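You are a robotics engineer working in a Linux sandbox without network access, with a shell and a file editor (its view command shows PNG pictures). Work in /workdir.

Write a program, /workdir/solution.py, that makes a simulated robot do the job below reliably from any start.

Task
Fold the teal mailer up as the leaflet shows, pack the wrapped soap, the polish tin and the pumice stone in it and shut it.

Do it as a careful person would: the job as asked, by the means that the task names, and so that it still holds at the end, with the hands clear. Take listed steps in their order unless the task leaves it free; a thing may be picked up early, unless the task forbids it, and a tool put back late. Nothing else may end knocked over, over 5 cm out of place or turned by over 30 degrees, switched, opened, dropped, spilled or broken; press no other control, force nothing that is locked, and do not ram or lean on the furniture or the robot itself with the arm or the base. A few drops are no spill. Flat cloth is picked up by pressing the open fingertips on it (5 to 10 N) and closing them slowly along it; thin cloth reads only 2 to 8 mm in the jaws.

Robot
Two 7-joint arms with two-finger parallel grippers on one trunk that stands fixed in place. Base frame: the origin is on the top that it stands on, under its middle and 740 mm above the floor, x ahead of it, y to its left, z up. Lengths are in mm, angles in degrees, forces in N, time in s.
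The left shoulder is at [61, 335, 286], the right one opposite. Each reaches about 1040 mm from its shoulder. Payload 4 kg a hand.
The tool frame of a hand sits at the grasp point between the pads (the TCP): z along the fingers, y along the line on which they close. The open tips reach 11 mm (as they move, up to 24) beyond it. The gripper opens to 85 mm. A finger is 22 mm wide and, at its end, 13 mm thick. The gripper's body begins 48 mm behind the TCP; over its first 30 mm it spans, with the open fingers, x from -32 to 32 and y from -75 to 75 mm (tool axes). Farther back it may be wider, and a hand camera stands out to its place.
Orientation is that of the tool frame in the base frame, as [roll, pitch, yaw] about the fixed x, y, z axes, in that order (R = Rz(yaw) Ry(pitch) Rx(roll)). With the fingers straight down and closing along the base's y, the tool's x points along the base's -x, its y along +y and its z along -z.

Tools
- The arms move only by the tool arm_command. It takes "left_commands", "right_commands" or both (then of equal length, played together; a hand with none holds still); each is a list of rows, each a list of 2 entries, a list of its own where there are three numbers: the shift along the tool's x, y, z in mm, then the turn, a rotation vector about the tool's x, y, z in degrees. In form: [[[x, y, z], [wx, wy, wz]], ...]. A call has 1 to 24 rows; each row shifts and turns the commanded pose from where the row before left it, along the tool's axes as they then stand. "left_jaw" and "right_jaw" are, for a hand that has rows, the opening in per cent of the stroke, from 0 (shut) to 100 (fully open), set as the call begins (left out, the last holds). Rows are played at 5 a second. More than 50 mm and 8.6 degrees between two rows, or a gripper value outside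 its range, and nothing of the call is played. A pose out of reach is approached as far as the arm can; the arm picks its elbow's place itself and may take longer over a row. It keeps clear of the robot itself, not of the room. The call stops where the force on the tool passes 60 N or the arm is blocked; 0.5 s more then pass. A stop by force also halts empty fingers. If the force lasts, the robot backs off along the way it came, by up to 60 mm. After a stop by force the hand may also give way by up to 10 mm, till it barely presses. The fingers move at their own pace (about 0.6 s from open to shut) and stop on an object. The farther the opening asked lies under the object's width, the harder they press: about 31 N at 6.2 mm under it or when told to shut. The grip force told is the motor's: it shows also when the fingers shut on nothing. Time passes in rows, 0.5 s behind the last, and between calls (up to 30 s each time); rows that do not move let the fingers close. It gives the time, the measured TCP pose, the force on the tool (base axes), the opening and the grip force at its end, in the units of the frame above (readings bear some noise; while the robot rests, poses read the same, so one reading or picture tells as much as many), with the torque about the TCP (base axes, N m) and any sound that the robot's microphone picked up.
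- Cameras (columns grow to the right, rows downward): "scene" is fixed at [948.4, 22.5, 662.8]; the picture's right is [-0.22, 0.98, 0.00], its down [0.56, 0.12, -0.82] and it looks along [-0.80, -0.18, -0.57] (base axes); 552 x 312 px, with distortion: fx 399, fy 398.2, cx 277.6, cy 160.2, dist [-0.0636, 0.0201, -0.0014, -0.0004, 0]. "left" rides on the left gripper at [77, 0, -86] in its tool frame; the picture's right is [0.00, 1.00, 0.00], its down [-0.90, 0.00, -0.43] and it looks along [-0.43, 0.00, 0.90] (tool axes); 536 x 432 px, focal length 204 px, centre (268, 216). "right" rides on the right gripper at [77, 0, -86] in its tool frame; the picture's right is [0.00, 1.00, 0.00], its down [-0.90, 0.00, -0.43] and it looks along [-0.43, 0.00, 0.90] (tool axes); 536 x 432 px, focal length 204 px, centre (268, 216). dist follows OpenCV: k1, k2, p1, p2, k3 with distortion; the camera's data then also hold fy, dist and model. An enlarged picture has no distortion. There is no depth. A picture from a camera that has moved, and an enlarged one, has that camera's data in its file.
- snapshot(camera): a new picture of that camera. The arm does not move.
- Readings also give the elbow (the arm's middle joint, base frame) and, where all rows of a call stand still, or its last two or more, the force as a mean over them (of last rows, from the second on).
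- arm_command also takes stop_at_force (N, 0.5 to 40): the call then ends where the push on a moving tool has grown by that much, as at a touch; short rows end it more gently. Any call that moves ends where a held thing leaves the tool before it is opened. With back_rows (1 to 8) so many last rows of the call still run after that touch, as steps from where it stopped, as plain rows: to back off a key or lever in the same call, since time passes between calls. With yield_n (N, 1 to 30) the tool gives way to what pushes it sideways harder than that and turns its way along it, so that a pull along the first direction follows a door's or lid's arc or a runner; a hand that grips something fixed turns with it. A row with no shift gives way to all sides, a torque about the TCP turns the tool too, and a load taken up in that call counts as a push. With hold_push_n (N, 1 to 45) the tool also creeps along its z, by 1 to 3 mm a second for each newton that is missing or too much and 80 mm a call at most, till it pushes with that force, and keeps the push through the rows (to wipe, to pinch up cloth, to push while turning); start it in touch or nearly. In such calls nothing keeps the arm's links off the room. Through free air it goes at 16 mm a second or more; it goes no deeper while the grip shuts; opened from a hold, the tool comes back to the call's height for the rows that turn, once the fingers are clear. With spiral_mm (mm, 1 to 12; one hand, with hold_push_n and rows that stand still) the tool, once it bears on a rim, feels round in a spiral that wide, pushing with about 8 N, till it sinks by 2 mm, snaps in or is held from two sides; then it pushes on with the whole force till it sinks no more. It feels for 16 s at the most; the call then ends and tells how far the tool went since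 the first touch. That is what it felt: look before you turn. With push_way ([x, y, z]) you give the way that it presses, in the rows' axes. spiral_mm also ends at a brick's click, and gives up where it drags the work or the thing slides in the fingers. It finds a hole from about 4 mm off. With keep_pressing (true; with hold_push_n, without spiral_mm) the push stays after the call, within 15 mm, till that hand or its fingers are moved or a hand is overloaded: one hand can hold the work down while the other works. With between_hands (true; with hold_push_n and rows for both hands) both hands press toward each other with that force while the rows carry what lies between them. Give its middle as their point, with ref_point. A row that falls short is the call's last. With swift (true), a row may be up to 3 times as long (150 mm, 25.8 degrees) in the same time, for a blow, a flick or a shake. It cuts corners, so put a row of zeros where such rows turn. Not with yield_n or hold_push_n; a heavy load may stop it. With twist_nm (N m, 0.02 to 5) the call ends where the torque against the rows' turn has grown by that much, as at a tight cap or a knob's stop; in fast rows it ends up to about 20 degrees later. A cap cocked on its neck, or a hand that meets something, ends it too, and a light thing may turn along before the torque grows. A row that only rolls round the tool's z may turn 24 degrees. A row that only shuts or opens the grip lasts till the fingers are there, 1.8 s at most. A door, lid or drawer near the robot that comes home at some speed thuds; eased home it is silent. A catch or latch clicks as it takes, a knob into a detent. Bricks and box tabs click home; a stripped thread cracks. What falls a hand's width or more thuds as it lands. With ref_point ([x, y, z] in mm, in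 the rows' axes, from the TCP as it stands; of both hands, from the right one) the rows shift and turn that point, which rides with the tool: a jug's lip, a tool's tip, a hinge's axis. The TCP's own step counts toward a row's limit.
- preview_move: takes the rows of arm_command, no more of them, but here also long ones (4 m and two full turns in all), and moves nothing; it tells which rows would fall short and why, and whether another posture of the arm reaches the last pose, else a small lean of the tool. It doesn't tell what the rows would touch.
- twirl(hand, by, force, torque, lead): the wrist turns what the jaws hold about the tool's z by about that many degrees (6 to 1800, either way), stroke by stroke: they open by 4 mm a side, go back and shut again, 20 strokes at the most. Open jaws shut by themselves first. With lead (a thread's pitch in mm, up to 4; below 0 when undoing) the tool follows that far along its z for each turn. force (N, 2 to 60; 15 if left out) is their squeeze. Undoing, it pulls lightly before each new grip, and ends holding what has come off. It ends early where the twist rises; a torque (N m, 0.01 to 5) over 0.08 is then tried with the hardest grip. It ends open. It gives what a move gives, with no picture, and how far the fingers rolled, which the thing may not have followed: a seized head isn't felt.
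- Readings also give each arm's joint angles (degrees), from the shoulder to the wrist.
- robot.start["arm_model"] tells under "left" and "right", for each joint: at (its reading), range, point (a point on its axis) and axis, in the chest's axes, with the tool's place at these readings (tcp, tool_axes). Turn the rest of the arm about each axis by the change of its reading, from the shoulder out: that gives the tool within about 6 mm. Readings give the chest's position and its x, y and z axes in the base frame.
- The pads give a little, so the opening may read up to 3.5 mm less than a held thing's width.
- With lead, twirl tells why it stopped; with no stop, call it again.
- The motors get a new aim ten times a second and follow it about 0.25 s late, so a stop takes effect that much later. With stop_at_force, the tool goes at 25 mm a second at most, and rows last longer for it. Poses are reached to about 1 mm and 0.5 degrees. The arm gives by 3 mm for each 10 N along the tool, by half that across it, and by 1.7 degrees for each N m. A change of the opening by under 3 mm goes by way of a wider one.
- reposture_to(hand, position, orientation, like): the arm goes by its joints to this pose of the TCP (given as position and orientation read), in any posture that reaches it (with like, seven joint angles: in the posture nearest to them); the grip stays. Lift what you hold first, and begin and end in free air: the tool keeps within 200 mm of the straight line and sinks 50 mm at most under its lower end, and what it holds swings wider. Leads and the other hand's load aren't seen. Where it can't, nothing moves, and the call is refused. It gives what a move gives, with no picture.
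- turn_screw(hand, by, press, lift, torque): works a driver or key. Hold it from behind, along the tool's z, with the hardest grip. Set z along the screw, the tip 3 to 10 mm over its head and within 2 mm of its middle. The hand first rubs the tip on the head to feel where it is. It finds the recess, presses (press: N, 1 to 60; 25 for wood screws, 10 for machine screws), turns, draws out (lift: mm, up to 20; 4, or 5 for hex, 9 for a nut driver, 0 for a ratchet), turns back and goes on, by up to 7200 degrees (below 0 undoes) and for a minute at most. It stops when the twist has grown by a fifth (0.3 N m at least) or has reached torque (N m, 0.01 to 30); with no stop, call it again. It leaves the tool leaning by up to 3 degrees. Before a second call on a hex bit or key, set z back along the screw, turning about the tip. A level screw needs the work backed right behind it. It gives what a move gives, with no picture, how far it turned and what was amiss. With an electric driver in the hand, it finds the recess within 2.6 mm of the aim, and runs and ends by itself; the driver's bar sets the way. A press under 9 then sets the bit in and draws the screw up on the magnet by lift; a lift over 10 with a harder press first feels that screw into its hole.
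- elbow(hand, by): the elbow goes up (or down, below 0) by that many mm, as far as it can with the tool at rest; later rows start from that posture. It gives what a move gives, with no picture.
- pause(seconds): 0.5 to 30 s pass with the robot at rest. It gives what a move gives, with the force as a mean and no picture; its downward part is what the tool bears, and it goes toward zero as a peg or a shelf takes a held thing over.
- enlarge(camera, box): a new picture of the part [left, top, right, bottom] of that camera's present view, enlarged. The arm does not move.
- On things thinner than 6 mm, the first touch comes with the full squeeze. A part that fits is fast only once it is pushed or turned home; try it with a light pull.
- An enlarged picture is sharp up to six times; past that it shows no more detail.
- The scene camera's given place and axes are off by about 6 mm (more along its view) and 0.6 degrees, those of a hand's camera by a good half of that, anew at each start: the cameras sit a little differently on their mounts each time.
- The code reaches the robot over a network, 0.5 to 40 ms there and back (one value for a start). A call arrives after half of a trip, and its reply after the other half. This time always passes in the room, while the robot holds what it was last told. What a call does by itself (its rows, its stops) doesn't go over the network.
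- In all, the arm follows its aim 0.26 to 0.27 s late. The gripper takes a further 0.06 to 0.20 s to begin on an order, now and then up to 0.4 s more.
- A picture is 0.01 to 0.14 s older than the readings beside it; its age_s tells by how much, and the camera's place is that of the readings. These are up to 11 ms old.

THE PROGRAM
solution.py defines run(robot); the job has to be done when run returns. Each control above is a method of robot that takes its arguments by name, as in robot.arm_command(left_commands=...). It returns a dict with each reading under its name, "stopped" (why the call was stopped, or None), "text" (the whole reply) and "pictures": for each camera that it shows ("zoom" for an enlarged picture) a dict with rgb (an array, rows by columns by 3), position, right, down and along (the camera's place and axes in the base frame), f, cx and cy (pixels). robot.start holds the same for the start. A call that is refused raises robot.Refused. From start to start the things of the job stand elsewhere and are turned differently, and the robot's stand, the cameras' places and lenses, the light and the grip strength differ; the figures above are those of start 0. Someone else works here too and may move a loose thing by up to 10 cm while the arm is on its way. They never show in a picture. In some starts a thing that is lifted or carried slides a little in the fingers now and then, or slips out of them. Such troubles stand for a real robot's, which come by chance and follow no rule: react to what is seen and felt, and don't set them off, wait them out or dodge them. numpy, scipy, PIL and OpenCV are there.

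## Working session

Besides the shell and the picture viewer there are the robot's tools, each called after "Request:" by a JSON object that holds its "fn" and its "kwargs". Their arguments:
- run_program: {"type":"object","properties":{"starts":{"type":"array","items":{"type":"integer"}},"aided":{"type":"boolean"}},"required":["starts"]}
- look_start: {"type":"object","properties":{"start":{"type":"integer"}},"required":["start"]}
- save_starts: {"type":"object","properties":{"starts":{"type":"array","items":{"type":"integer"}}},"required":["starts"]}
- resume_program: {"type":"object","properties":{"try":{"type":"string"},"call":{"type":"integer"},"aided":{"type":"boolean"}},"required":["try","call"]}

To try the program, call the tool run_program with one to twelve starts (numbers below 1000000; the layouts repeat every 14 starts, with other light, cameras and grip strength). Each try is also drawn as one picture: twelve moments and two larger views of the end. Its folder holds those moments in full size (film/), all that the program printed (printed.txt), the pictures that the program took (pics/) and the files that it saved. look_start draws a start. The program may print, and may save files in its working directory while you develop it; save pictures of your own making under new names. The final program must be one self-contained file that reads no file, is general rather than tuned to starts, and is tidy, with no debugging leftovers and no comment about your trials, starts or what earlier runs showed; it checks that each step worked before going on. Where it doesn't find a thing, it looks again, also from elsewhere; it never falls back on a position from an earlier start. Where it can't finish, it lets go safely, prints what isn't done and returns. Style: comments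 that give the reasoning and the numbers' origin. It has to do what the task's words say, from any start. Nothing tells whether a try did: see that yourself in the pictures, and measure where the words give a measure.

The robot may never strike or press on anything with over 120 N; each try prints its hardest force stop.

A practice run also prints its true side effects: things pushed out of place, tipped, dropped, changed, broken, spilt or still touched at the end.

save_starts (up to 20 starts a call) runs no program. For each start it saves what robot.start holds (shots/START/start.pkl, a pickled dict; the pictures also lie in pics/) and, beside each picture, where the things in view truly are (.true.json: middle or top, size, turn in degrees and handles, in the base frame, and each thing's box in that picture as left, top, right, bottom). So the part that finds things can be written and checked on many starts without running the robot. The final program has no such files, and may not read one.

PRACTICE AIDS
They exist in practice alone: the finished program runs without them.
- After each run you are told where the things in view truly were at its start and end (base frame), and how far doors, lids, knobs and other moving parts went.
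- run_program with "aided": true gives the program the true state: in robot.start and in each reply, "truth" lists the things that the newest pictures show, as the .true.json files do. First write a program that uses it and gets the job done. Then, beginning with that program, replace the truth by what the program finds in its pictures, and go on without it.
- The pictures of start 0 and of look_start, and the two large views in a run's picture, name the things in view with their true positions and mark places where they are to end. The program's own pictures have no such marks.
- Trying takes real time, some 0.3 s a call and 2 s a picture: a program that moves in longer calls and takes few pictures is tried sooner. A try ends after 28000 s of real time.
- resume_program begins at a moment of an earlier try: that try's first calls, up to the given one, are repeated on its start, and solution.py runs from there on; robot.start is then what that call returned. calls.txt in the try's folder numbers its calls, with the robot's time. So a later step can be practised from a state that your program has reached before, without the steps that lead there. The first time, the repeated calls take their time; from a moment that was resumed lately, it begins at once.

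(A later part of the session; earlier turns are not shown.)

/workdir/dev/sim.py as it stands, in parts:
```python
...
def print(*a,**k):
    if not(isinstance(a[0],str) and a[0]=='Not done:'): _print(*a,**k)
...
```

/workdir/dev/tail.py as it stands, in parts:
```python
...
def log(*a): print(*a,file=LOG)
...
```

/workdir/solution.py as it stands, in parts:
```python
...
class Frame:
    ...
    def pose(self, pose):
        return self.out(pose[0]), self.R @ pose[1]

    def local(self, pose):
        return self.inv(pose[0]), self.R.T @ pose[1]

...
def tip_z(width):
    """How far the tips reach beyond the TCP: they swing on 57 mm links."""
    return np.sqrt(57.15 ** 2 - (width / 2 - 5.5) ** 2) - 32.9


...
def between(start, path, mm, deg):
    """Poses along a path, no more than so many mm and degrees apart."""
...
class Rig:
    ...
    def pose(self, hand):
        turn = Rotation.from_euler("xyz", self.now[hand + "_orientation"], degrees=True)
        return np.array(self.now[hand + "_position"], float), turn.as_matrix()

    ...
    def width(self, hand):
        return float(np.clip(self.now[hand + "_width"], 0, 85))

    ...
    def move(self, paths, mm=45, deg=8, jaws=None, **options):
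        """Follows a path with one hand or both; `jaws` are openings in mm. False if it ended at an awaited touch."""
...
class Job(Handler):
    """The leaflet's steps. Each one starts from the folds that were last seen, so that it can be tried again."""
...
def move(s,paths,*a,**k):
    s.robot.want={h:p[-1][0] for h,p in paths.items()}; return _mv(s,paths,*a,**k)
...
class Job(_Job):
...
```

```bash
cd /workdir; W=200 ./lg 077_start1 8 8 | tail -45; echo; W=200 ./lg 076_start5 8 8 | tail -42
```

```text
315 428s roll L[241,3,97] F[-1,1,0] w54.4 (rF[0,0,9]) [0,-2],-0.1 
 look#317 [ 262.1 -148.4 90. ] [1,-2],-0.0 share 0.87 fw=92/90 rfe=93/91 lfe=-27/-26 bw=87/80 rbe=93/92 lbe=-23/-22 l=-43/-33 row=40/41 rwt=11/1 riw=11/18 0.2s
318 430s roll L[241,1,36] F[0,0,0] w54.4 (rF[1,0,8]) [1,-2],-0.0 
319 435s ease L[126,5,70] F[2,-1,2] w55.0 (rF[0,-1,11]) [0,-1],1.0 rwt=9 riw=27 row=90 
320 439s ease L[83,24,52] F[4,1,4] w57.7 (rF[-2,1,9]) [-1,0],1.0 rwt=32 riw=38 rfe=94 
321 440s roll L[86,27,45] F[9,3,10] w49.2 (rF[-3,0,8]) [-2,0],1.0 rwt=43 rfe=98 
322 441s roll L[91,28,42] F[8,4,18] w42.3 (rF[-4,0,5]) [-2,0],1.0 rwt=62 riw=33 
323 443s roll L[93,28,41] F[2,2,19] w39.1 (rF[-4,1,9]) [-2,0],1.0 rwt=68 rbe=95 rfe=92 
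324 444s roll L[94,28,41] F[0,3,17] w39.1 (rF[-4,0,3]) OFF[-4,1,8] [-2,0],1.0 rwt=71 riw=31 row=88 rbe=91 
325 445s roll L[97,28,40] F[1,3,17] w39.3 (rF[-3,0,7]) [-2,0],1.0 rwt=78 row=86 riw=27 rbe=88 
326 452s roll L[96,28,42] F[1,0,3] w35.6 (rF[-1,0,7]) OFF[-4,1,10] [-1,0],1.0 rwt=72 row=90 rbe=94 
327 453s roll L[97,27,42] F[2,0,4] w35.6 [-1,0],1.0 riw=29 STOP stopped in row 2 (left hand): the force on the tool changed by as much as was asked; the commanded pose now lies on the row's line,as fa
328 454s bear L[96,28,40] F[2,1,14] w35.6 [-1,0],1.0 
329 454s bear L[96,27,39] F[3,2,21] w35.6 [-1,0],1.0 rwt=74 
330 455s bear L[96,27,39] F[4,2,24] w35.6 [-1,0],1.0 rwt=75 riw=27 rbe=96 rfe=94 
331 456s bear L[95,27,38] F[4,2,25] w35.6 (rF[-3,0,4]) [-1,0],1.0 
332 456s bear L[95,27,38] F[7,3,32] w35.6 [-1,0],1.0 rwt=79 riw=25 rfe=100 bw=82 
333 457s bear L[95,27,38] F[7,4,34] w35.6 [-1,0],1.0 rbe=98 rfe=105 
334 458s bear L[95,27,38] F[8,5,39] w35.6 (rF[-2,-1,4]) [-1,0],1.0 rwt=80 riw=22 rfe=111 
335 459s bear L[95,27,38] F[8,4,41] w35.6 [-1,0],1.0 
336 459s bear L[95,27,37] F[8,4,44] w35.6 [-1,0],1.0 
337 460s bear L[95,27,37] F[10,5,46] w35.6 [-1,0],1.0 rwt=82 
338 461s bear L[95,27,37] F[10,6,48] w35.6 [-1,0],1.0 rfe=112 
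339 462s bear L[95,27,38] F[6,4,32] w35.6 [-1,0],1.0 
340 462s bear L[95,27,38] F[2,1,17] w35.6 [-1,0],1.0 rfe=104 
341 463s bear L[96,27,40] F[1,0,7] w35.6 [-1,0],1.0 rwt=80 riw=20 rbe=93 rfe=91 
342 464s bear L[96,28,40] F[0,0,3] w35.6 [-1,0],1.0 
343 470s roll L[96,26,43] F[0,0,5] w50.5 [-1,0],1.0 riw=23 row=86 
344 471s roll L[84,29,80] F[1,-1,0] w43.8 [-1,0],1.0 rwt=63 
 look#346 [ 259.2 -149.5 90.7] [0,-3],0.3 share 0.83 fw=91/90 rfe=93/91 lfe=-27/-26 bw=86/82 rbe=93/92 lbe=-22/-22 l=-39/-33 row=88/87 rwt=81/63 riw=99/23 0.1s
FAILED the side wall's tabs did not catch
347 473s withdraw L[85,25,80] F[0,-1,0] w43.8 [0,-3],0.3 riw=26 rwt=68 row=79 
348 476s withdraw L[84,4,136] F[0,-1,0] w43.8 [1,-3],0.3 riw=19 rwt=47 row=52 
349 477s let_go R[-67,-60,27] F[0,0,0] w44.1 [0,-3],0.3,tilt1 fw=74 
350 478s let_go R[-83,-59,85] F[0,0,0] w44.1 [0,-3],0.3,tilt1 
353 elbow right [-16,11,17,102,-4,68,-56] 
356 elbow right [-16,11,17,102,-4,68,-56] 
364 elbow left [66,39,-12,60,8,81,-5] 
370 elbow right [-60,30,26,75,-13,77,10] 
374 elbow left [72,32,-19,62,10,86,63] 
383 elbow right [-9,-4,-34,108,-2,75,-56] 
391 elbow right [6,6,-45,112,5,64,-5] 
396 elbow right [7,-6,-53,108,-5,76,69] 
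397 reposture_to right [51,-4,-14,109,-2,75,63] 
 look#399 [ 262.7 -149.7 90.4] [1,1],0.6,tilt1 share 0.87 fw=79/74 rfe=95/91 lfe=-28/-26 bw=81/81 rbe=97/92 lbe=-24/-22 l=-34/-32 row=52/52 rwt=36/47 riw=31/19 4.2s

272 378s bite L[202,-28,4] F[11,1,6] w56.0 lean[-5.3 0. ] (rF[-4,-1,12]) [-2,1],0.1 
273 380s bite L[201,-28,3] F[14,1,6] w56.4 lean[-5.1 0.1] (rF[-4,0,11]) [-3,0],0.1 
274 385s bite L[180,-27,50] F[8,2,7] w55.7 lean[-5.6 -0. ] (rF[-8,0,13]) [-4,1],0.1 riw=34 rwt=12 
275 386s bite L[176,-27,53] F[8,1,6] w55.7 lean[-5.7 -0. ] (rF[-8,-1,9]) [-4,1],0.1 riw=41 
276 388s roll L[211,-27,11] F[0,-1,0] w53.9 (rF[2,0,14]) [-1,1],0.1 riw=16 rwt=-0 
277 390s roll L[188,-28,29] F[7,1,3] w55.0 (rF[-6,0,11]) [-3,1],0.1 riw=33 rwt=6 
278 396s roll L[78,-21,102] F[1,1,2] w54.3 (rF[0,0,6]) [-2,2],0.1 riw=45 rwt=12 row=67 
279 397s roll L[60,-19,101] F[0,0,2] w54.3 (rF[1,0,12]) [-2,2],0.1 riw=43 row=78 
280 399s roll L[157,-27,65] F[0,0,0] w53.5 (rF[2,0,12]) [-1,1],0.1 riw=23 rwt=2 row=37 
281 401s roll L[241,1,97] F[0,0,0] w53.5 (rF[3,0,11]) [-1,1],0.1 
 look#283 [296.7 -98.2 74.6] [0,1],0.4 share 0.85 fw=90/90 rfe=93/92 lfe=-14/-13 bw=81/80 rbe=94/90 lbe=-22/-20 l=-31/-31 row=43/36 rwt=10/1 riw=10/22 0.2s
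284 402s roll L[241,1,37] F[1,0,0] w53.5 (rF[0,0,7]) [0,1],0.4 
285 408s ease L[122,7,68] F[3,-2,2] w54.0 (rF[1,1,14]) [-1,2],1.4 rwt=10 riw=34 row=90 
286 412s ease L[81,26,53] F[1,-1,3] w57.6 (rF[0,0,11]) [-2,3],1.4 rwt=52 riw=49 
287 413s roll L[84,26,43] F[0,-1,2] w45.8 (rF[-1,0,9]) [-2,3],1.4 rwt=73 riw=61 row=88 rbe=89 
288 415s roll L[88,28,36] F[-1,-2,2] w34.5 (rF[0,1,12]) [-1,3],1.4 riw=72 
289 416s roll L[93,28,33] F[-1,-1,3] w23.8 (rF[1,1,7]) [-1,3],0.4 rwt=71 riw=89 
290 417s roll L[97,28,31] F[-3,-2,1] w16.4 (rF[0,1,6]) [1,2],0.4 riw=100 rfe=90 
291 418s roll L[100,29,32] F[-1,-1,1] w9.3 (rF[3,1,11]) [0,2],0.4 rwt=69 riw=111 row=90 
292 420s roll L[100,29,32] F[1,-1,0] w9.3 (rF[2,0,10]) [1,1],0.4 rwt=66 riw=114 
293 421s roll L[100,29,32] F[1,-1,0] w9.3 [0,2],0.4 STOP stopped in row 4 (left hand): the force on the tool changed by as much as was asked; the commanded pose now lies on the row's line,as far along
294 422s bear L[100,29,32] F[2,4,17] w9.3 [0,2],0.4 
295 423s bear L[100,29,31] F[2,2,22] w9.3 [0,2],0.4 
296 423s bear L[100,29,30] F[4,2,22] w9.3 [0,1],0.4 
297 424s bear L[100,29,28] F[3,2,23] w9.9 [0,1],0.4 riw=112 rwt=68 
298 425s bear L[100,28,27] F[3,2,24] w9.9 [0,1],0.4 
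299 426s bear L[100,28,26] F[3,1,22] w9.9 [0,1],0.4 
300 426s bear L[100,28,24] F[3,2,22] w9.9 [0,1],0.4 rwt=70 
301 427s bear L[100,28,23] F[2,2,23] w9.9 [0,1],0.4 riw=109 
302 428s bear L[100,28,20] F[2,1,23] w9.9 [0,1],0.4 bw=83 
303 428s bear L[100,28,17] F[2,0,24] w9.9 [0,1],0.4 riw=108 rwt=72 
304 429s bear L[100,28,16] F[4,3,29] w9.9 [0,1],0.4 rwt=74 
305 430s bear L[101,27,15] F[5,2,33] w9.9 [0,1],0.4 riw=103 rwt=78 
306 431s bear L[100,27,14] F[5,5,37] w9.9 [0,1],0.4 riw=100 rwt=80 : click,click 
307 431s bear L[100,27,14] F[6,5,39] w9.9 [0,1],0.4 
308 432s bear L[100,27,14] F[1,0,19] w9.9 [0,1],0.4 
309 433s bear L[100,27,14] F[1,0,9] w9.9 [0,1],0.4 
310 434s bear L[101,28,14] F[0,-1,4] w9.9 [1,2],0.4 
311 434s bear L[101,28,14] F[-2,-1,0] w9.9 [1,2],0.4 
312 436s roll L[101,27,17] F[0,0,3] w44.1 [0,2],0.4 riw=98 
313 437s roll L[84,-21,73] F[0,-1,0] w44.1 [0,1],0.4 lbe=-20 
 look#315 [294.8 -96.9 75.1] [0,-1],-0.1 share 0.79 fw=88/90 rfe=93/90 lfe=-14/-13 bw=85/84 rbe=94/90 lbe=-22/-20 l=-30/-31 row=91/90 rwt=81/81 riw=99/99 0.2s
```

```bash
cd /workdir; cat > dev/rolls.py <<'E'
import sys,re,glob
for d in sorted(sum((glob.glob(f'runs/{a}*/log.txt') for a in sys.argv[1:]),[])):
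    A={}; cur=None
    def flush():
        if cur: print(d[5:-8],cur['k'],cur['ch'],'|',' | '.join(cur['ph']),cur.get('res','ok'))
    for l in open(d):
        if l.startswith('==='):
            flush(); cur=None
            if 'roll the' in l: cur=dict(k=l.split()[1],c='r' if 'first' in l else 'l',ph=[],ch='')
        if 'look#' in l or 'plan' in l:
            if cur and 'plan' in l: cur['ch']=l.split('[')[2].split(']')[0].replace('for=','f').replace('sid=','s')+' '+('L' if ' left ' in l else 'R')
            continue
        for k,v in re.findall(r' (\w+)=(-?\d+)',l): A[k]=int(v)
        if cur:
            if 'FAILED' in l: cur['res']='FAIL'
            w=l.split()
            if len(w)>3 and w[2] in('roll','ease','bite') and 'tilt' not in w[2]:
                c=cur['c']; s=f"{A.get(c+'ow',0)},{A.get(c+'wt',0)},{A.get(c+'iw',0)}"
                if not cur['ph'] or cur['ph'][-1].split(':')[-1]!=s:
                    if len(cur['ph'])<12 and s!='0,0,0': cur['ph'].append(w[2][0]+':'+s)
    flush()
E
python3 dev/rolls.py 070 071 075 076 077 | cut -c1-230
```

```text
070_start3 9 f15 s15 L | r:0,15,37 | r:0,0,13 | r:0,7,29 | r:67,12,40 | r:81,9,35 | r:39,1,21 | e:90,7,27 | e:90,53,45 | r:88,74,62 | r:88,71,93 | r:89,71,102 | r:89,67,111 ok
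070_start3 12 f15 s15 R | r:0,16,35 | r:0,2,12 | r:0,10,29 | r:66,16,40 | r:78,16,37 | r:36,5,20 | e:90,11,25 | e:90,69,35 | r:90,86,37 | r:90,89,55 | r:90,89,70 | r:89,86,80 ok
070_start32 8 f0 s15 L | r:0,14,37 | r:0,-1,13 | r:0,10,33 | r:64,12,51 | r:74,12,51 | r:35,2,27 | e:90,10,40 | e:90,52,53 | r:90,58,67 | r:90,51,92 | r:90,51,94 | r:90,47,108 ok
070_start32 11 f0 s15 R | r:0,15,37 | r:0,1,13 | r:0,8,27 | r:61,17,49 | r:71,17,49 | r:32,6,25 | r:30,6,25 | e:90,11,33 | e:90,55,48 | r:90,71,54 | r:88,87,54 | r:88,87,51 ok
070_start36 8 f15 s15 L | r:0,14,38 | r:0,0,14 | r:0,5,30 | r:64,12,48 | r:74,12,48 | r:34,2,25 | r:33,2,25 | e:90,8,33 | e:90,54,48 | r:86,58,72 | r:86,61,84 | r:89,61,99 ok
070_start36 12 f15 s15 R | r:0,16,36 | r:0,3,13 | r:0,10,27 | r:59,19,47 | r:70,19,47 | r:31,7,23 | e:90,11,29 | e:90,65,42 | r:90,82,45 | r:88,92,55 | r:88,92,70 | r:88,86,80 ok
071_start14 9 f0 s15 R | r:0,14,39 | r:0,0,14 | r:0,6,30 | r:62,12,52 | r:72,12,52 | r:35,2,28 | r:32,2,28 | e:90,8,40 | e:90,48,57 | r:90,55,70 | r:88,52,90 | r:88,48,96 ok
071_start14 12 f15 s15 R | r:0,31,18 | r:0,10,4 | r:0,22,13 | r:64,41,15 | r:75,41,15 | r:35,20,6 | e:90,28,8 | e:90,86,13 | r:90,90,34 | r:88,92,52 | r:88,92,68 | r:88,86,80 ok
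071_start21 8 f15 s15 R | r:0,21,30 | r:0,6,10 | r:0,15,23 | r:75,15,20 | r:86,15,20 | r:39,9,13 | e:90,16,18 | e:90,66,31 | r:90,69,72 | r:90,66,104 | r:90,66,112 | r:90,66,114 ok
071_start21 11 f15 s15 R | r:0,35,16 | r:0,12,2 | r:0,28,11 | r:71,32,11 | r:83,29,9 | r:38,18,4 | e:90,27,6 | e:90,86,11 | r:90,90,26 | r:89,92,33 | r:89,92,48 | r:89,92,51 ok
075_start13 8 f0 s15 L | b:0,12,37 | b:0,12,43 | r:0,-1,17 | r:0,8,35 | r:73,8,35 | r:86,8,30 | r:40,1,21 | e:90,10,33 | e:90,47,42 | r:90,64,62 | r:88,51,96 | r:88,55,105 ok
075_start13 11 f0 s15 R | b:0,15,32 | b:0,15,37 | r:0,-1,13 | r:0,8,31 | r:67,12,43 | r:80,10,38 | r:36,1,22 | e:90,10,35 | e:90,63,41 | r:90,80,44 | r:90,87,51 | r:89,90,55 ok
075_start14 9 f0 s15 R | b:0,15,33 | b:0,15,38 | r:0,2,14 | r:0,9,29 | r:64,16,43 | r:74,16,43 | r:34,6,22 | e:90,14,33 | e:90,62,42 | r:90,68,58 | r:88,68,78 | r:88,65,94 ok
075_start14 12 f15 s15 R | b:0,20,26 | b:0,20,31 | r:0,6,10 | r:0,14,25 | r:69,21,29 | r:82,18,25 | r:37,10,14 | e:90,10,19 | e:90,10,26 | r:90,10,39 | r:88,10,51 | r:88,10,53 ok
076_start5 8 f0 s15 L | b:0,12,34 | b:0,12,41 | r:0,0,16 | r:0,6,33 | r:67,12,45 | r:78,12,43 | r:37,2,23 | e:90,10,34 | e:90,52,49 | r:88,73,61 | r:88,73,72 | r:88,71,89 ok
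076_start5 11 f0 s15 L | b:0,16,32 | b:0,16,37 | r:0,2,14 | r:0,11,28 | r:56,18,52 | r:66,18,54 | r:30,7,27 | e:84,15,47 | e:90,48,55 | r:88,62,65 | r:88,76,69 | r:88,79,82 ok
076_start6 10 f15 s15 R | b:0,15,33 | b:0,15,37 | r:0,-1,13 | r:0,8,28 | r:69,10,36 | r:82,8,32 | r:37,1,20 | e:90,6,26 | e:90,60,40 | r:90,60,75 | r:90,55,104 | r:90,55,112 ok
076_start6 13 f0 s15 R | b:0,15,31 | b:0,15,35 | r:0,1,12 | r:0,12,29 | r:74,12,28 | r:85,10,24 | r:39,5,16 | e:90,14,27 | e:90,72,29 | r:90,89,33 | r:90,89,48 | r:90,91,53 ok
077_start1 8 f15 s15 L | b:0,12,36 | b:0,12,41 | r:0,-1,15 | r:0,9,34 | r:78,7,27 | r:88,7,27 | r:41,1,18 | e:90,9,27 | e:90,32,38 | r:90,43,38 | r:90,62,33 | r:90,68,33 FAIL
077_start1 9 f0 s0 L | r:52,47,19 | e:67,58,21 | e:88,74,30 | r:90,71,52 | r:88,71,66 | r:88,71,71 | r:88,71,74 | r:88,71,90 | r:88,71,99 | r:90,69,111 | r:90,73,107 | r:90,82,98 ok
077_start1 12 f15 s15 R | r:2,0,0 | b:0,14,33 | b:0,14,38 | r:0,0,14 | r:0,8,30 | r:72,8,32 | r:85,8,28 | r:39,1,18 | e:90,6,22 | e:90,28,37 | r:90,45,33 | r:90,52,33 FAIL
077_start1 13 f30 s15 R | r:51,52,19 | e:72,63,21 | e:88,78,26 | r:90,93,34 | r:90,95,50 | r:90,95,67 | r:90,87,78 | r:90,71,110 | r:90,77,103 | r:90,81,100 ok
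077_start10 8 f15 s15 L | b:0,13,35 | b:0,13,40 | r:0,0,15 | r:0,9,33 | r:76,9,30 | r:87,6,28 | r:40,1,20 | e:90,8,26 | e:90,24,40 | r:90,39,42 | r:90,59,38 | r:90,66,34 FAIL
077_start10 9 f0 s0 L | r:52,48,22 | e:66,58,24 | e:88,73,32 | r:88,73,48 | r:88,73,54 | r:88,72,73 | r:88,72,89 | r:88,69,101 | r:90,69,111 | r:90,78,102 | r:90,83,97 ok
077_start10 12 f0 s15 R | b:0,14,33 | b:0,14,38 | r:0,0,14 | r:0,8,30 | r:67,12,43 | r:82,10,38 | r:37,1,22 | e:90,10,33 | e:90,48,43 | r:90,89,43 | r:90,92,71 FAIL
077_start10 13 f15 s15 R | r:50,53,41 | e:58,58,41 | e:88,61,45 | r:86,75,53 | r:86,84,61 | r:89,91,68 | r:89,83,84 | r:89,70,110 | r:89,76,104 | r:89,82,98 ok
077_start16 8 f15 s15 R | b:0,15,33 | b:0,15,39 | r:0,0,15 | r:0,7,29 | r:71,10,33 | r:83,8,29 | r:38,1,19 | e:91,4,21 | e:91,26,37 | r:88,57,37 | r:88,66,41 | r:86,66,45 FAIL
077_start16 9 f15 s0 R | r:50,38,22 | e:74,47,26 | e:90,65,39 | r:90,58,67 | r:90,58,69 | r:88,58,69 | r:88,53,90 | r:88,53,92 | r:88,50,105 | r:88,50,112 | r:88,50,115 | r:90,54,122 ok
077_start16 15 f0 s15 R | r:1,0,0 | b:1,15,32 | b:1,15,38 | r:1,0,14 | r:1,8,29 | r:75,8,32 | r:88,6,27 | r:40,1,19 | e:90,11,31 | e:90,29,39 | r:90,60,34 | r:88,60,34 FAIL
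077_start16 16 f15 s15 L | r:51,52,19 | e:70,62,22 | e:90,74,27 | r:90,89,33 | r:90,91,52 | r:90,91,66 | r:90,89,75 | r:90,86,80 | r:90,80,88 | r:90,80,99 ok
077_start9 8 f15 s15 L | b:0,14,34 | b:0,14,38 | r:0,-1,13 | r:0,10,33 | r:75,10,31 | r:86,7,27 | r:40,1,18 | e:90,9,27 | e:90,53,42 | r:90,73,53 | r:90,76,64 | r:90,76,79 ok
077_start9 11 f0 s15 R | b:0,17,29 | b:0,17,33 | r:0,2,11 | r:0,12,25 | r:73,14,25 | r:84,12,23 | r:38,6,15 | e:90,14,23 | e:90,74,27 | r:90,89,33 | r:90,91,54 | r:90,91,70 ok
```

```bash
cd /workdir; ls runs/077_start1 | head -20 | tr '\n' ' '; ls runs | tail -30 | tr '\n' ' '; ls runs/076_start5/*.py; diff runs/076_start5/solution.py runs/077_start1/solution.py | cut -c1-220
```

```text
calls.txt film film.png log.txt look0056.pkl look0071.pkl look0084.pkl look0097.pkl look0108.pkl look0116.pkl look0129.pkl look0135.pkl look0138.pkl look0150.pkl look0159.pkl look0172.pkl look0179.pkl look0186.pkl look0208.pkl look0214.pkl 064_start8 065_start31 065_start32 065_start36 065_start39 066_start36 067_start8 068_start8 069_start31 069_start32 069_start36 070_start3 070_start32 070_start36 071_start14 071_start16 071_start21 072_start16 073_start16 074_start16 075_start13 075_start14 075_start16 076_start16 076_start5 076_start6 077_start1 077_start10 077_start16 077_start9 runs/076_start5/solution.py
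414c414
<             if stopped or "out of reach" in self.now["text"]:
---
>             if stopped or "out of reach" in self.now["text"] and any(size(self.pose(hand)[0] - self.aim[hand][0]) > 5 for hand in paths):
861a862,867
>     def cover(self, places, name):
>         """From 0 to 1: how much the raised card is in the way of a hand that comes for a thing."""
>         points = card(self.folds)
>         raised = spread(places, lowest(points[points[:, 2] > 25]))
>         return ramp(size(raised[..., :2] - self.things[name].c[:2]).min(1, initial=999), 90, 0)
> 
905c911
<         The card should leave room for a hand over the `exposed` points."""
---
>         The card had better not cover the goods, least of all the `exposed` ones."""
944c950
<             base += sum(2 * ramp(size(spread(places, lowest(rest))[..., :2] - point[:2]).min(1), 90, 0) for point in exposed)
---
>             base += sum((3 if name in exposed else 0.5) * self.cover(places, name) for name in THINGS if self.things[name])
1068c1074
<         """Parks a hand, unless it is clear of the poses that the other one is about to take."""
---
>         """Parks a hand above the lid's height, clear of the poses that the other one is about to take."""
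1076c1082
<         if distance(*stacked([rig.aim[hand]]))[0] > room and rig.aim[hand][0][2] > 100:
---
>         if distance(*stacked([rig.aim[hand]]))[0] > room and rig.aim[hand][0][2] > 240:
1388c1394,1399
<                     shunned += [] if self.set_aside(blocking, np.vstack(used)) else [plan.place]
---
>                     if self.set_aside(blocking, np.vstack(used)):
>                         continue
>                     if self.cover(self.M.row, blocking)[0] > 0.4 and "exposed" not in how:
>                         self.prepare(pinches(self.sides()), exposed=[blocking])
>                     else:
>                         shunned.append(plan.place)
1594c1605
<         if not 1.3 < self.rig.width(hand) < 6:
---
>         if not 1.3 < self.rig.width(hand) < 8:
1624c1635
<             R = tool(c.camera, np.interp(angle, (20, min(last, 100)), (5, c.forward)), c.side)
---
>             R = tool(c.camera, np.interp(angle, (20, min(last, 100)), (7, c.forward)), c.side)  # 7 degrees keep the other finger off the card
1636c1647
<                         u=(-70, -40, 40, 70), camera=(0, 180), side=(0, -15, 15), forward=(5, 25))
---
>                         u=(-70, -40, 40, 70), camera=(0, 180), side=(0, -15, 15), forward=(7, 25))
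1766c1777
<             return pad_at((s * (crease + out), np.interp(angle, (55, 100), (-28, -20)), up), tool(-90, c.forward, s * 5), 54, s * U), 54, folds
---
>             return pad_at((s * (crease + out), np.interp(angle, (55, 100), (-28, -20)), up), tool(-90, c.forward, s * 7), 54, s * U), 54, folds
1803,1804c1814
<         away = moved(down(10, 44), -80 * closing[-1][0][1][:, 2])
<         works = options(lambda c: lifting(c) * flat + rolling(c) + closing[:3] + [away], lambda c: (c.forward + 15 - c.side) / 100,
---
>         works = options(lambda c: lifting(c) * flat + rolling(c) + closing[:3] + [down(80, 44)], lambda c: (c.forward + 15 - c.side) / 100,
1834c1844
<         self.follow(hand, [away], 20)
---
>         self.follow(hand, [down(80, 44)], 20)
1854c1864
<                 hand, c = self.prepare(works, give=2, exposed=[thing.c for thing in self.things.values() if thing])
---
>                 hand, c = self.prepare(works, give=2, exposed=[name])
2146c2156
<             fr=[x for x in traceback.extract_stack()[:-1] if x.name not in('call','move','follow','shift','jaws','<lambda>','<listcomp>','<genexpr>')][-1]
---
>             fr=[x for x in traceback.extract_stack()[:-1] if x.name not in('call','move','follow','shift','jaws','draw_near','<lambda>','<listcomp>','<genexpr>')][-1]
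2157c2167
<                 log(s.n,f"{s.t:.0f}s {fr.name}",*out,s.tm(),ch,heard,('STOP '+r['stopped']) if r['stopped'] else '','REACH' if 'out of reach' in r['text'] else '')
---
>                 log(s.n,f"{s.t:.0f}s {fr.name}",*out,s.tm(),ch,heard,('STOP '+r['stopped']) if r['stopped'] else '','REACH '+r['text'].split('as far as the arm can')[-1].split('\n')[0][:110] if 'out of reach' in r['tex
```

```bash
cd /workdir; for r in "077_start1 8" "077_start1 12" "077_start10 8" "077_start10 12" "077_start16 8" "077_start16 15" "077_start9 8" "077_start9 11" "076_start6 10" "076_start6 13" "075_start14 12" "075_start13 8" "075_start13 11"; do echo "## $r"; W=130 ./lg $r | grep -A3 -B1 -m1 " ease " ; done
```

```text
## 077_start1 8
318 430s roll L[241,1,36] F[0,0,0] w54.4 (rF[1,0,8]) [1,-2],-0.0 
319 435s ease L[126,5,70] F[2,-1,2] w55.0 (rF[0,-1,11]) [0,-1],1.0 rwt=9 riw=27 row=90 
320 439s ease L[83,24,52] F[4,1,4] w57.7 (rF[-2,1,9]) [-1,0],1.0 rwt=32 riw=38 rfe=94 
321 440s roll L[86,27,45] F[9,3,10] w49.2 (rF[-3,0,8]) [-2,0],1.0 rwt=43 rfe=98 
322 441s roll L[91,28,42] F[8,4,18] w42.3 (rF[-4,0,5]) [-2,0],1.0 rwt=62 riw=33 
## 077_start1 12
513 681s roll (lF[-1,1,11]) R[-244,2,36] F[1,0,0] w54.0 [0,-1],0.4 
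514 687s ease (lF[0,-1,7]) R[-128,6,69] F[-2,0,1] w54.3 [1,0],-0.6 lwt=6 liw=22 low=90 
515 690s ease (lF[2,1,8]) R[-84,24,52] F[-2,1,4] w59.7 [3,1],-0.6 lwt=28 liw=37 lfe=94 
516 691s roll R[-86,27,47] F[-1,-1,5] w50.3 [3,1],-0.6 lwt=45 liw=33 lfe=92 STOP stopped in row 3 (right hand): the held thing lef
517 692s roll L[103,1,23] F[2,3,8] w9.6 (rF[0,0,5]) [3,1],-0.6 
## 077_start10 8
304 400s roll L[242,3,37] F[0,-1,0] w53.3 (rF[0,0,11]) [0,-1],0.3 
305 406s ease L[127,5,70] F[2,0,1] w53.9 (rF[0,-1,7]) [0,0],1.3 rwt=8 riw=26 row=90 rbe=91 
306 409s ease L[83,25,52] F[3,1,4] w58.1 (rF[-3,1,9]) [-1,1],1.3 rwt=24 riw=40 rfe=94 
307 410s roll L[86,27,46] F[5,3,13] w50.7 (rF[-2,1,8]) [-1,1],1.3 rwt=39 riw=42 rfe=96 
308 412s roll L[91,28,42] F[6,3,16] w41.7 (rF[-1,1,10]) [-1,1],1.3 rwt=59 riw=38 rbe=92 rfe=94 
## 077_start10 12
497 647s roll (lF[1,1,14]) R[-240,2,36] F[1,0,0] w53.7 [0,0],0.1 
498 653s ease (lF[1,1,12]) R[-122,7,67] F[-3,-1,3] w54.0 [0,2],-0.9 lwt=10 liw=33 low=90 
499 656s ease (lF[0,2,15]) R[-81,26,52] F[-4,0,5] w57.8 [2,3],-0.9 lwt=48 liw=43 
500 657s roll (lF[2,3,11]) R[-84,27,46] F[-3,2,14] w49.7 [2,3],-0.9 lwt=89 
501 658s roll (lF[2,1,10]) R[-87,29,43] F[1,2,21] w44.8 [2,3],-0.9 lwt=92 liw=71 lbe=90 lfe=90 
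## 077_start16 8
691 944s roll (lF[-4,0,11]) R[244,0,36] F[1,-1,1] w54.0 [-1,1],-0.8 
692 949s ease (lF[-2,0,11]) R[127,4,69] F[2,-1,0] w54.2 [-1,1],-0.8 rwt=4 riw=21 row=91 
693 953s ease (lF[-3,1,11]) R[83,22,53] F[2,0,4] w58.4 [-1,2],-0.8 rwt=26 riw=37 rbe=92 rfe=103 
694 954s roll (lF[-3,0,11]) R[85,23,44] F[0,3,6] w57.7 [-1,1],-0.8 rwt=57 row=88 rbe=91 rfe=96 
695 955s roll (lF[-3,1,10]) R[90,26,40] F[-1,4,9] w58.9 [0,0],-0.8 rwt=66 riw=41 
## 077_start16 15
1195 1566s roll (lF[3,0,11]) R[-240,-1,34] F[0,0,-1] w53.7 [1,-3],-1.0 
1196 1572s ease (lF[3,-1,11]) R[-121,5,67] F[-2,-1,2] w55.1 [1,-2],-1.0 lwt=11 liw=31 low=90 
1197 1575s ease (lF[2,-1,12]) R[-82,23,50] F[-2,0,3] w61.5 [1,-2],-1.0 lwt=29 liw=39 lfe=94 
1198 1576s roll R[-83,24,44] F[0,0,4] w57.7 [1,-2],-1.0 lwt=60 liw=34 lfe=92 STOP stopped in row 3 (right hand): the held thing le
1199 1577s roll L[71,-60,31] F[3,0,11] w3.2 (rF[-1,-1,5]) [1,-2],-1.0 
## 077_start9 8
327 430s roll L[240,2,39] F[0,0,0] w54.4 (rF[-2,0,10]) [0,0],-0.7 
328 436s ease L[125,5,73] F[2,-1,0] w54.5 (rF[-1,-1,10]) [0,0],0.3 rwt=9 riw=27 row=90 
329 439s ease L[80,25,56] F[1,0,2] w57.4 (rF[-2,0,10]) [-1,2],0.3 rwt=53 riw=42 
330 440s roll L[82,24,45] F[2,-1,3] w47.4 (rF[-2,0,10]) [-1,2],0.3 rwt=73 riw=53 rbe=94 rfe=92 
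331 441s roll L[87,26,39] F[1,0,2] w34.5 (rF[-1,0,9]) [-1,2],0.3 rwt=76 riw=64 
## 077_start9 11
420 562s roll (lF[2,1,12]) R[-245,0,39] F[0,0,0] w54.0 [1,-1],-0.2 
421 568s ease (lF[3,0,9]) R[-124,7,69] F[-2,-1,2] w54.0 [0,0],-0.2 lwt=14 liw=23 low=90 
422 570s ease (lF[3,1,11]) R[-84,24,53] F[0,0,3] w56.0 [0,1],-1.2 lwt=74 liw=27 
423 571s roll (lF[3,1,10]) R[-86,24,44] F[-1,0,4] w44.9 [0,1],-1.2 lwt=89 liw=33 lbe=90 
424 573s roll (lF[2,1,9]) R[-91,27,37] F[1,0,2] w34.1 [0,1],-1.2 lwt=91 liw=54 
## 076_start6 10
600 797s roll (lF[-2,0,8]) R[243,1,37] F[0,0,0] w54.4 [-2,1],-0.6 
601 803s ease (lF[0,0,9]) R[127,4,72] F[2,0,0] w54.4 [-2,2],0.4 rwt=6 riw=26 row=90 
602 805s ease (lF[-1,2,8]) R[82,23,54] F[1,1,4] w56.7 [-3,4],0.4 rwt=60 riw=40 rbe=96 rfe=95 
603 806s roll (lF[-1,1,9]) R[83,26,47] F[0,1,8] w47.0 [-3,4],0.4 riw=75 rbe=92 rfe=92 
604 808s roll (lF[-1,0,8]) R[87,27,45] F[-5,-2,16] w39.9 OFF[-2,0,10] [-3,4],0.4 rwt=55 riw=104 rbe=89 
## 076_start6 13
699 957s roll (lF[1,0,11]) R[-241,0,39] F[1,0,0] w54.0 [0,1],-0.3 
700 963s ease (lF[1,0,11]) R[-121,6,69] F[-2,-2,2] w54.9 [-1,2],-0.3 lwt=14 liw=27 low=90 
701 967s ease (lF[1,1,10]) R[-80,24,53] F[0,0,2] w54.4 [-1,3],-1.3 lwt=72 liw=29 
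702 968s roll (lF[2,1,13]) R[-84,25,43] F[1,0,0] w44.3 [0,2],-0.3 lwt=89 liw=33 
703 970s roll R[-87,26,39] F[0,-1,0] w34.7 [0,2],-0.3 liw=48 STOP stopped in row 4 (right hand): the held thing left the tool 
## 075_start14 12
582 793s roll (lF[2,3,14]) R[-243,1,36] F[0,0,0] w54.1 [0,-2],-0.0 
583 799s ease (lF[1,0,13]) R[-127,5,71] F[-2,0,1] w54.1 [0,-1],-0.0 liw=19 low=90 
584 802s ease (lF[1,1,8]) R[-82,24,53] F[-1,-1,3] w56.3 [0,0],-1.0 liw=26 
585 803s roll (lF[2,1,12]) R[-85,25,42] F[0,-1,2] w42.6 [0,0],-1.0 liw=39 
586 804s roll R[-90,26,37] F[1,0,0] w36.9 [-1,0],-1.0 liw=51 low=88 lbe=89 STOP stopped in row 4 (right hand): the held thing left
## 075_start13 8
431 568s roll L[241,1,35] F[0,0,0] w53.9 (rF[0,0,9]) [1,-2],0.4 
432 574s ease L[122,6,67] F[3,-2,2] w54.6 (rF[0,0,10]) [0,0],1.4 rwt=10 riw=33 row=90 
433 577s ease L[82,25,53] F[5,1,6] w57.7 (rF[-1,1,8]) [-1,1],1.4 rwt=47 riw=42 
434 578s roll L[84,25,49] F[6,2,16] w49.5 (rF[-2,1,9]) [-1,1],1.4 rwt=64 riw=62 
435 580s roll L[89,27,33] F[-1,0,0] w34.0 [0,0],0.4 riw=96 rwt=51 row=88 STOP stopped in row 4 (left hand): the held thing left th
## 075_start13 11
517 690s roll (lF[3,0,15]) R[-240,-1,39] F[0,0,0] w54.3 [0,0],0.2 
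518 696s ease (lF[4,2,16]) R[-121,7,69] F[-2,-1,1] w54.9 [0,1],0.2 lwt=10 liw=35 low=90 
519 699s ease (lF[3,2,15]) R[-81,24,52] F[0,1,2] w55.3 [0,1],-0.8 lwt=63 liw=41 
520 700s roll (lF[2,2,14]) R[-85,25,43] F[0,0,2] w44.6 [0,1],0.2 lwt=80 liw=44 
521 702s roll R[-88,25,38] F[1,1,1] w37.6 [0,1],0.2 lwt=87 liw=51 lbe=89 STOP stopped in row 4 (right hand): the held thing left t
```

```bash
cd /workdir; cat s/geo.py
```

```text
"""Folds the teal mailer, packs the soap, the polish tin and the pumice stone, and shuts it.

The mailer's frame has its origin under the middle of the floor panel, u along the floor's length and
v toward the lid. Lengths are in mm, angles in degrees, forces in N.

A crease springs back: it rests at about 0.6 of the angle that it was held at. So every flap is folded
far beyond its place. One hand does that while the other holds the card. The hands are bulky and the
arms stand close to the work, so before each step a planner chooses where the mailer is to lie, which
hand works and how both are turned. The cameras then fit a model of the card to its teal outline.
"""
import contextlib
import functools
import itertools
from types import SimpleNamespace

import cv2
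import numpy as np
from scipy import ndimage
from scipy.spatial import cKDTree
from scipy.spatial.transform import Rotation

U, V, Z = np.eye(3)
HANDS = ("left", "right")


class Failed(Exception):
    """A step did not work."""


class NoWay(Failed):
    """A plan can't be carried out, though nothing has gone wrong with the work."""


def sn(a):
    return np.sin(np.radians(a))


def cs(a):
    return np.cos(np.radians(a))


def size(v):
    return np.linalg.norm(v, axis=-1)


def unit(v):
    return np.asarray(v, float) / size(v)[..., None]


def bearing(v):
    return np.degrees(np.arctan2(v[1], v[0]))


def heading(deg):
    return np.array([cs(deg), sn(deg), 0])


def rot(axis, deg):
    x, y, z = unit(axis)
    k = np.array([[0, -z, y], [z, 0, -x], [-y, x, 0]])
    return np.eye(3) + sn(deg) * k + (1 - cs(deg)) * k @ k


def wrap(deg):
    return (deg + 180) % 360 - 180


def ramp(values, zero, one):
    return np.clip((values - zero) / (one - zero), 0, 1)


def other(hand):
    return HANDS[hand == "left"]


def shifted(pose, by):
    return pose[0] + by, pose[1]


def lifted(points, z):
    points = np.asarray(points, float)
    return np.concatenate([points, np.full(points.shape[:-1] + (1,), z)], -1)


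def thinned(points, step):
    return points[np.unique((points / step).round(), axis=0, return_index=True)[1]]


def table(*columns):
    """All combinations, one in each row."""
    return np.array(list(itertools.product(*columns)), float).reshape(-1, len(columns))


class Frame:
    """A place and a turn on the bench."""

    def __init__(self, x, y, yaw):
        self.c, self.yaw, self.R, self.row = np.array([x, y, 0.0]), yaw, rot(Z, yaw), np.array([[x, y, yaw]], float)

    def out(self, p):
        return np.asarray(p, float) @ self.R.T + self.c

    def inv(self, p):
        return (np.asarray(p, float) - self.c) @ self.R

    def pose(self, pose):
        return self.out(pose[0]), self.R @ pose[1]

    def local(self, pose):
        return self.inv(pose[0]), self.R.T @ pose[1]

    def toward(self, goal):
        """Places on the straight way to another frame."""
        way = goal.row - self.row
        way[0, 2] = wrap(way[0, 2])
        return self.row + np.linspace(0, 1, 2 + int(self.off(goal.row)[0] / 20))[:, None] * way

    def off(self, places):
        """About how far a corner of the box is from where it would be at these places."""
        return size(places[:, :2] - self.c[:2]) + 2 * abs(wrap(places[:, 2] - self.yaw))


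def spins(places):
    """Many frames at once are `places`: rows of x, y and yaw."""
    c, s = cs(places[:, 2]), sn(places[:, 2])
    return np.stack([c, -s, 0 * c, s, c, 0 * c, 0 * c, 0 * c, 0 * c + 1], 1).reshape(-1, 3, 3)


def spread(places, points):
    return points @ spins(places).transpose(0, 2, 1) + lifted(places[:, None, :2], 0)


# --------------------------------------------------------------- the mailer
def mirrored(half):
    return half + [(-u, v) for u, v in half[::-1]]


# The blank, measured in pictures; the card is 3 mm thick. name: (parent, point on the crease, axis, outline)
# The floor's own angle tips it up about the back crease. Each end strip is outer wall, top and inner wall.
PANELS = {
    "floor": (None, (0, 56.5), -U, mirrored([(103.5, -56.5), (103.5, 56.5)])),
    "front": ("floor", (0, -56.5), -U, mirrored([(11, -116.5), (100, -116.5), (100, -56.5)])),
    "back": ("floor", (0, 56.5), U, mirrored([(100, 56.5), (100, 117.5)])),
    "lid": ("back", (0, 117.5), U, mirrored([(92, 117.5), (92, 226.5)])),
    "tuck": ("lid", (0, 226.5), U, mirrored([(87, 226.5), (87, 268), (83, 277), (75, 280.5)])),
}
EAR = [(100, 59.5), (151, 59.5), (151, 98.5), (126, 113), (100, 114)]
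for side in (1, -1):
    for flap, carrier, crease, outline in (
        ("front ear", "front", 100, [(u, -v) for u, v in EAR]),
        ("back ear", "back", 100, EAR),
        ("outer", "floor", 103.5, [(103.5, -57), (164, -57), (164, 57), (103.5, 57)]),
        ("top", ("outer", side), 164, [(164, -54), (170.5, -53), (170.5, 53), (164, 54)]),
        ("inner", ("top", side), 170.5, [(170.5, -53), (229, -50), (229, 50), (170.5, 53)]),
        ("wing", "lid", 92, [(92, 120), (108, 124), (126, 141), (143, 166), (143, 201), (92, 219)]),
    ):
        PANELS[flap, side] = (carrier, (side * crease, 0), -side * V, [(side * u, v) for u, v in outline])


def along_outline(corners, step):
    corners = np.asarray(corners, float)
    return np.vstack([np.linspace(a, b, max(1, int(size(b - a) / step)), endpoint=False)
                      for a, b in zip(corners, np.roll(corners, -1, 0))])


def depth_in(corners, points):
    polygon = np.asarray(corners, np.float32)
    return np.array([cv2.pointPolygonTest(polygon, (float(u), float(v)), True) for u, v in points])


def face_of(corners, step=14):
    spans = [np.arange(a + step / 2, b, step) for a, b in zip(np.min(corners, 0), np.max(corners, 0))]
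    inside = table(*spans)
    return lifted(np.vstack([along_outline(corners, step / 2), inside[depth_in(corners, inside) > 0]]), 1.5)


def rim_of(corners):
    points = along_outline(corners, 6)
    ahead = np.roll(points, -1, 0) - points
    return np.stack([lifted(points + ahead / 2, 0), lifted(points + ahead / 2, 3), lifted(points + ahead, 0)], 1)


FACES = {name: face_of(panel[3]) for name, panel in PANELS.items()}
RIMS = {name: rim_of(panel[3]) for name, panel in PANELS.items()}
CORNERS = {name: np.vstack([lifted(panel[3], 0), lifted(panel[3], 3)]) for name, panel in PANELS.items()}


def placed(folds):
    """For each panel, the (R, t) that carries it from the flat blank to where the fold angles put it."""
    moves = {None: (np.eye(3), folds.get("slide", 0) * V)}
    for name, (parent, pivot, axis, _) in PANELS.items():
        R, t = moves[parent]
        pivot = np.array([*pivot, 1.5])
        Q = R @ rot(axis, folds[name]) if folds.get(name) else R
        moves[name] = Q, R @ pivot + t - Q @ pivot
    return {name: moves[name] for name in PANELS}


def folded(points, folds):
    return [points[name] @ R.T + t for name, (R, t) in placed(folds).items()]


def card(folds):
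    return np.vstack(folded(FACES, folds))


# -------------------------------------------------------------- the gripper
def tip_z(width):
    """How far the tips reach beyond the TCP: they swing on 57 mm links."""
    return np.sqrt(57.15 ** 2 - (width / 2 - 5.5) ** 2) - 32.9


def tool(camera, forward=0, side=0):
    """Fingers down, camera toward that azimuth; then the wrist leans to -v and to +u."""
    x = heading(camera)
    return rot(U, forward) @ rot(V, side) @ np.column_stack([x, np.cross(-Z, x), -Z])


def tips_at(point, R, width):
    """The pose that puts the middle between the fingertips on a point."""
    return np.asarray(point, float) - R[:, 2] * tip_z(width), R


def pad_at(point, R, width, toward):
    """The pose that puts the tip of one pad, the one on the side `toward`, on a point."""
    return tips_at(np.asarray(point, float) - R[:, 1] * np.sign(R[:, 1] @ toward) * width / 2, R, width)


FINGERS = 8  # so many of the hull's boxes are the fingers


def hull(width):
    """The hand as boxes (x0, x1, y0, y1, z0, z1) in the tool frame, measured in pictures of it."""
    h, t = width / 2, tip_z(width)
    half = [(-11, 11, h, h + 6, t - 37, t), (-11, 11, h, h + 15, t - 44, t - 7),
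            (-11, 11, h, h + 21, t - 44, t - 20), (-11, 11, h, h + 27, t - 44, t - 33),
            (-11, 11, h + 10, h + 31, t - 57, t - 44), (-15, 15, 0.6 * h + 2, h + 13, -48, t - 44),
            (-19, 19, 0, 0.6 * h + 20, -70, -48), (-16, 16, 57, 75, -92, -35), (-14, 14, 30, 60, -92, -78)]
    boxes = [b for x0, x1, y0, y1, z0, z1 in half for b in ((x0, x1, y0, y1, z0, z1), (x0, x1, -y1, -y0, z0, z1))]
    return np.array(boxes + [(-30, 30, -30, 30, -75, -48), (-38, 38, -38, 38, -150, -75), (-58, -38, -14, 14, -115, -75),
                             (38, 91, -13, 13, -108, -72), (38, 85, -43, 43, -165, -130), (-44, 44, -44, 44, -340, -150)], float)


# The edges of one finger, from the tip of its pad's face; it lies toward +y, and its back slopes by 22 degrees.
FINGER = np.array([(x, y, -z) for x in (-11, -4, 4, 11) for z in np.arange(0, 52, 3.5)
                   for y in (0, np.interp(z, (0, 7, 51), (6.5, 13, 31)))])
SHUT = np.vstack([FINGER, FINGER * (1, -1, 1)])


def touching(name, folds, at, R, shape):
    """Where a shape that is turned by R just touches a panel's outer face, opposite the blank's point `at`."""
    Q, t = placed(folds)[name]
    local = shape @ R.T @ Q
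    depth = depth_in(PANELS[name][3], local[:, :2] + at)
    return Q @ (*at, -local[depth >= min(-1, depth.max()), 2].max()) + t


def gap(pose, boxes, points):
    """Least distance from points to the boxes of a hand; below 0 inside."""
    p = (points - pose[0]) @ pose[1]
    p = p[(abs(p[:, :2]).max(1) < 125) & (p[:, 2] < 70)]
    d = np.maximum(boxes[:, None, 0::2] - p, p - boxes[:, None, 1::2])
    return (size(np.maximum(d, 0)) + np.minimum(d.max(2), 0)).min(initial=30)


def points_on(boxes, shares=(0, 1)):
    return boxes[:, None, 0::2] + table(shares, shares, shares) * (boxes[:, None, 1::2] - boxes[:, None, 0::2])


@functools.cache
def skin_at(width):
    return thinned(np.vstack([*points_on(hull(width)[:-6]), *points_on(hull(width)[-6:], (0, 0.5, 1))]), 5)


def skin(pose, width):
    """Points all over a hand."""
    return skin_at(round(width)) @ pose[1].T + pose[0]
```

```bash
cd /workdir; cat mk; cp -r s backup/s_077; cat > dev/exp.py <<'E'
_ease=Job.ease
def ease(s,hand,frames,mm,deg=3,**how):
    if traceback.extract_stack()[-2].name!='roll': return _ease(s,hand,frames,mm,deg,**how)
    for p in between(s.rig.aim[hand],[s.M.pose(f[0]) for f in frames],mm,deg):
        s.rig.move({hand:[p]},mm+1,deg+1)
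        q,R=s.M.local(s.rig.pose(hand)); w=s.rig.width(hand); t=q+R[:,2]*tip_z(w); sg=np.sign(t[0]); log('     inner tip',(t-R[:,1]*np.sign(R[0,1])*sg*w/2).round(1),np.degrees(np.arcsin(R[:2,2])).round())
Job.ease=ease
E
./b 077_start1 8 4; cat dev/exp.py >> solution.py; tail -3 solution.py | cut -c1-80
```

```text
#!/bin/bash
cat "$@" > solution.py && python3 -m py_compile solution.py && echo built
runs/077_start1 call 266
built
        s.rig.move({hand:[p]},mm+1,deg+1)
        q,R=s.M.local(s.rig.pose(hand)); w=s.rig.width(hand); t=q+R[:,2]*tip_z(w
Job.ease=easels: cannot access 'runs/077_start1_start*': No such file or directory
```

Request:
{"fn": "resume_program", "kwargs": {"try": "077_start1", "call": 266, "aided": true}}

```text
start 1: the program ran to its end; ended at 627 s after 258 calls; force stops 0; side effects: none; picture: runs/078_start1/film.png
truly, at the start (base frame, mm): teal mailer middle [216.0, -78.0, 2.0], turned 75.0 degrees; wrapped soap middle [289.0, 247.0, 9.0], turned -180.0 degrees; teal mailer inside top [212.0, -77.0, 3.0], turned 75.0 degrees; polish tin middle [178.0, 314.0, 9.0], turned -1.0 degrees; pumice stone middle [111.0, 192.0, 9.0], turned 139.0 degrees; teal mailer right front ear middle [331.0, 21.0, 2.0], turned to -0.0 degrees (shut 90.0, open 0.0); teal mailer right outer wall middle [250.0, 52.0, 2.0], turned to -0.0 degrees (shut 90.0, open 0.0); teal mailer front wall middle [299.0, -100.0, 2.0], turned to 0.0 degrees (shut 90.0, open 0.0); teal mailer right wall top middle [259.0, 84.0, 2.0], turned to 0.0 degrees (shut 90.0, open 0.0); teal mailer right inner wall middle [268.0, 116.0, 2.0], turned to 0.0 degrees (shut 90.0, open 0.0); terminal cap middle [295.0, 450.0, 13.0], turned 90.0 degrees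; terminal cap middle [295.0, 395.0, 13.0], turned 90.0 degrees; brass thumb nut middle [295.0, 515.0, 18.0], turned 90.0 degrees; teal mailer right back ear middle [165.0, 65.0, 2.0], turned to 0.0 degrees (shut 90.0, open 0.0); heating element middle [155.0, 395.0, 68.0], turned 90.0 degrees; clamp bar middle [232.0, 423.0, 14.0], turned 90.0 degrees
truly, at the end (base frame, mm): teal mailer middle [274.0, -122.0, 2.0], turned 91.0 degrees; wrapped soap middle [289.0, 247.0, 9.0], turned -180.0 degrees; teal mailer inside top [270.0, -122.0, 3.0], turned 91.0 degrees; polish tin middle [178.0, 314.0, 9.0], turned -1.0 degrees; pumice stone middle [111.0, 192.0, 9.0], turned 139.0 degrees; drainer frame middle [225.0, -700.0, 20.0], turned 90.0 degrees; tall peg middle [225.0, -495.0, 59.0], turned 90.0 degrees; rail post middle [135.0, -902.0, 87.0], turned 90.0 degrees; tall peg middle [160.0, -495.0, 59.0], turned 90.0 degrees; terminal cap middle [295.0, 395.0, 13.0], turned 90.0 degrees; cloth rail middle [70.0, -700.0, 19.0], turned 90.0 degrees; ball finial middle [298.0, -498.0, 17.0], turned 90.0 degrees; rail post middle [135.0, -962.0, 87.0], turned 90.0 degrees; tall peg middle [225.0, -438.0, 59.0], turned 90.0 degrees; teal mailer right wall top middle [274.0, -22.0, 63.0], turned to 83.5 degrees (shut 90.0, open 0.0); tall peg middle [160.0, -438.0, 59.0], turned 90.0 degrees
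truly, parts that move: teal mailer right front ear turns from 90 (shut) to 0 (open) degrees: -0 at the start, -61.4 to 163.9 on the way, 89.5 at the end; teal mailer right outer wall turns from 90 (shut) to 0 (open) degrees: -0 at the start, -0.1 to 91 on the way, 89.6 at the end; teal mailer front wall turns from 90 (shut) to 0 (open) degrees: 0 at the start, 0 to 155.8 on the way, 90.3 at the end; teal mailer right wall top turns from 90 (shut) to 0 (open) degrees: 0 at the start, -0.9 to 84.6 on the way, 83.5 at the end; teal mailer right inner wall turns from 90 (shut) to 0 (open) degrees: 0 at the start, 0 to 112.1 on the way, 95.8 at the end; teal mailer right back ear turns from 90 (shut) to 0 (open) degrees: 0 at the start, -21.7 to 165 on the way, 89.5 at the end; teal mailer left front ear turns from 90 (shut) to 0 (open) degrees: -0 at the start, -61.4 to -0 on the way, -26.9 at the end; teal mailer back wall turns from 90 (shut) to 0 (open) degrees: -0 at the start, -0 to 152.9 on the way, 83.7 at the end
Could not roll the first side wall: the side wall's tabs did not catch
Not done: fold the second front ear, fold the second back ear, roll the second side wall, pack the wrapped soap, push the wrapped soap aside, pack the polish tin, push the polish tin aside, pack the pumice stone, fold the first wing, fold the second wing, fold the tuck flap, shut the lid
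calls 524 pics 27 t 626 cpu 13
```

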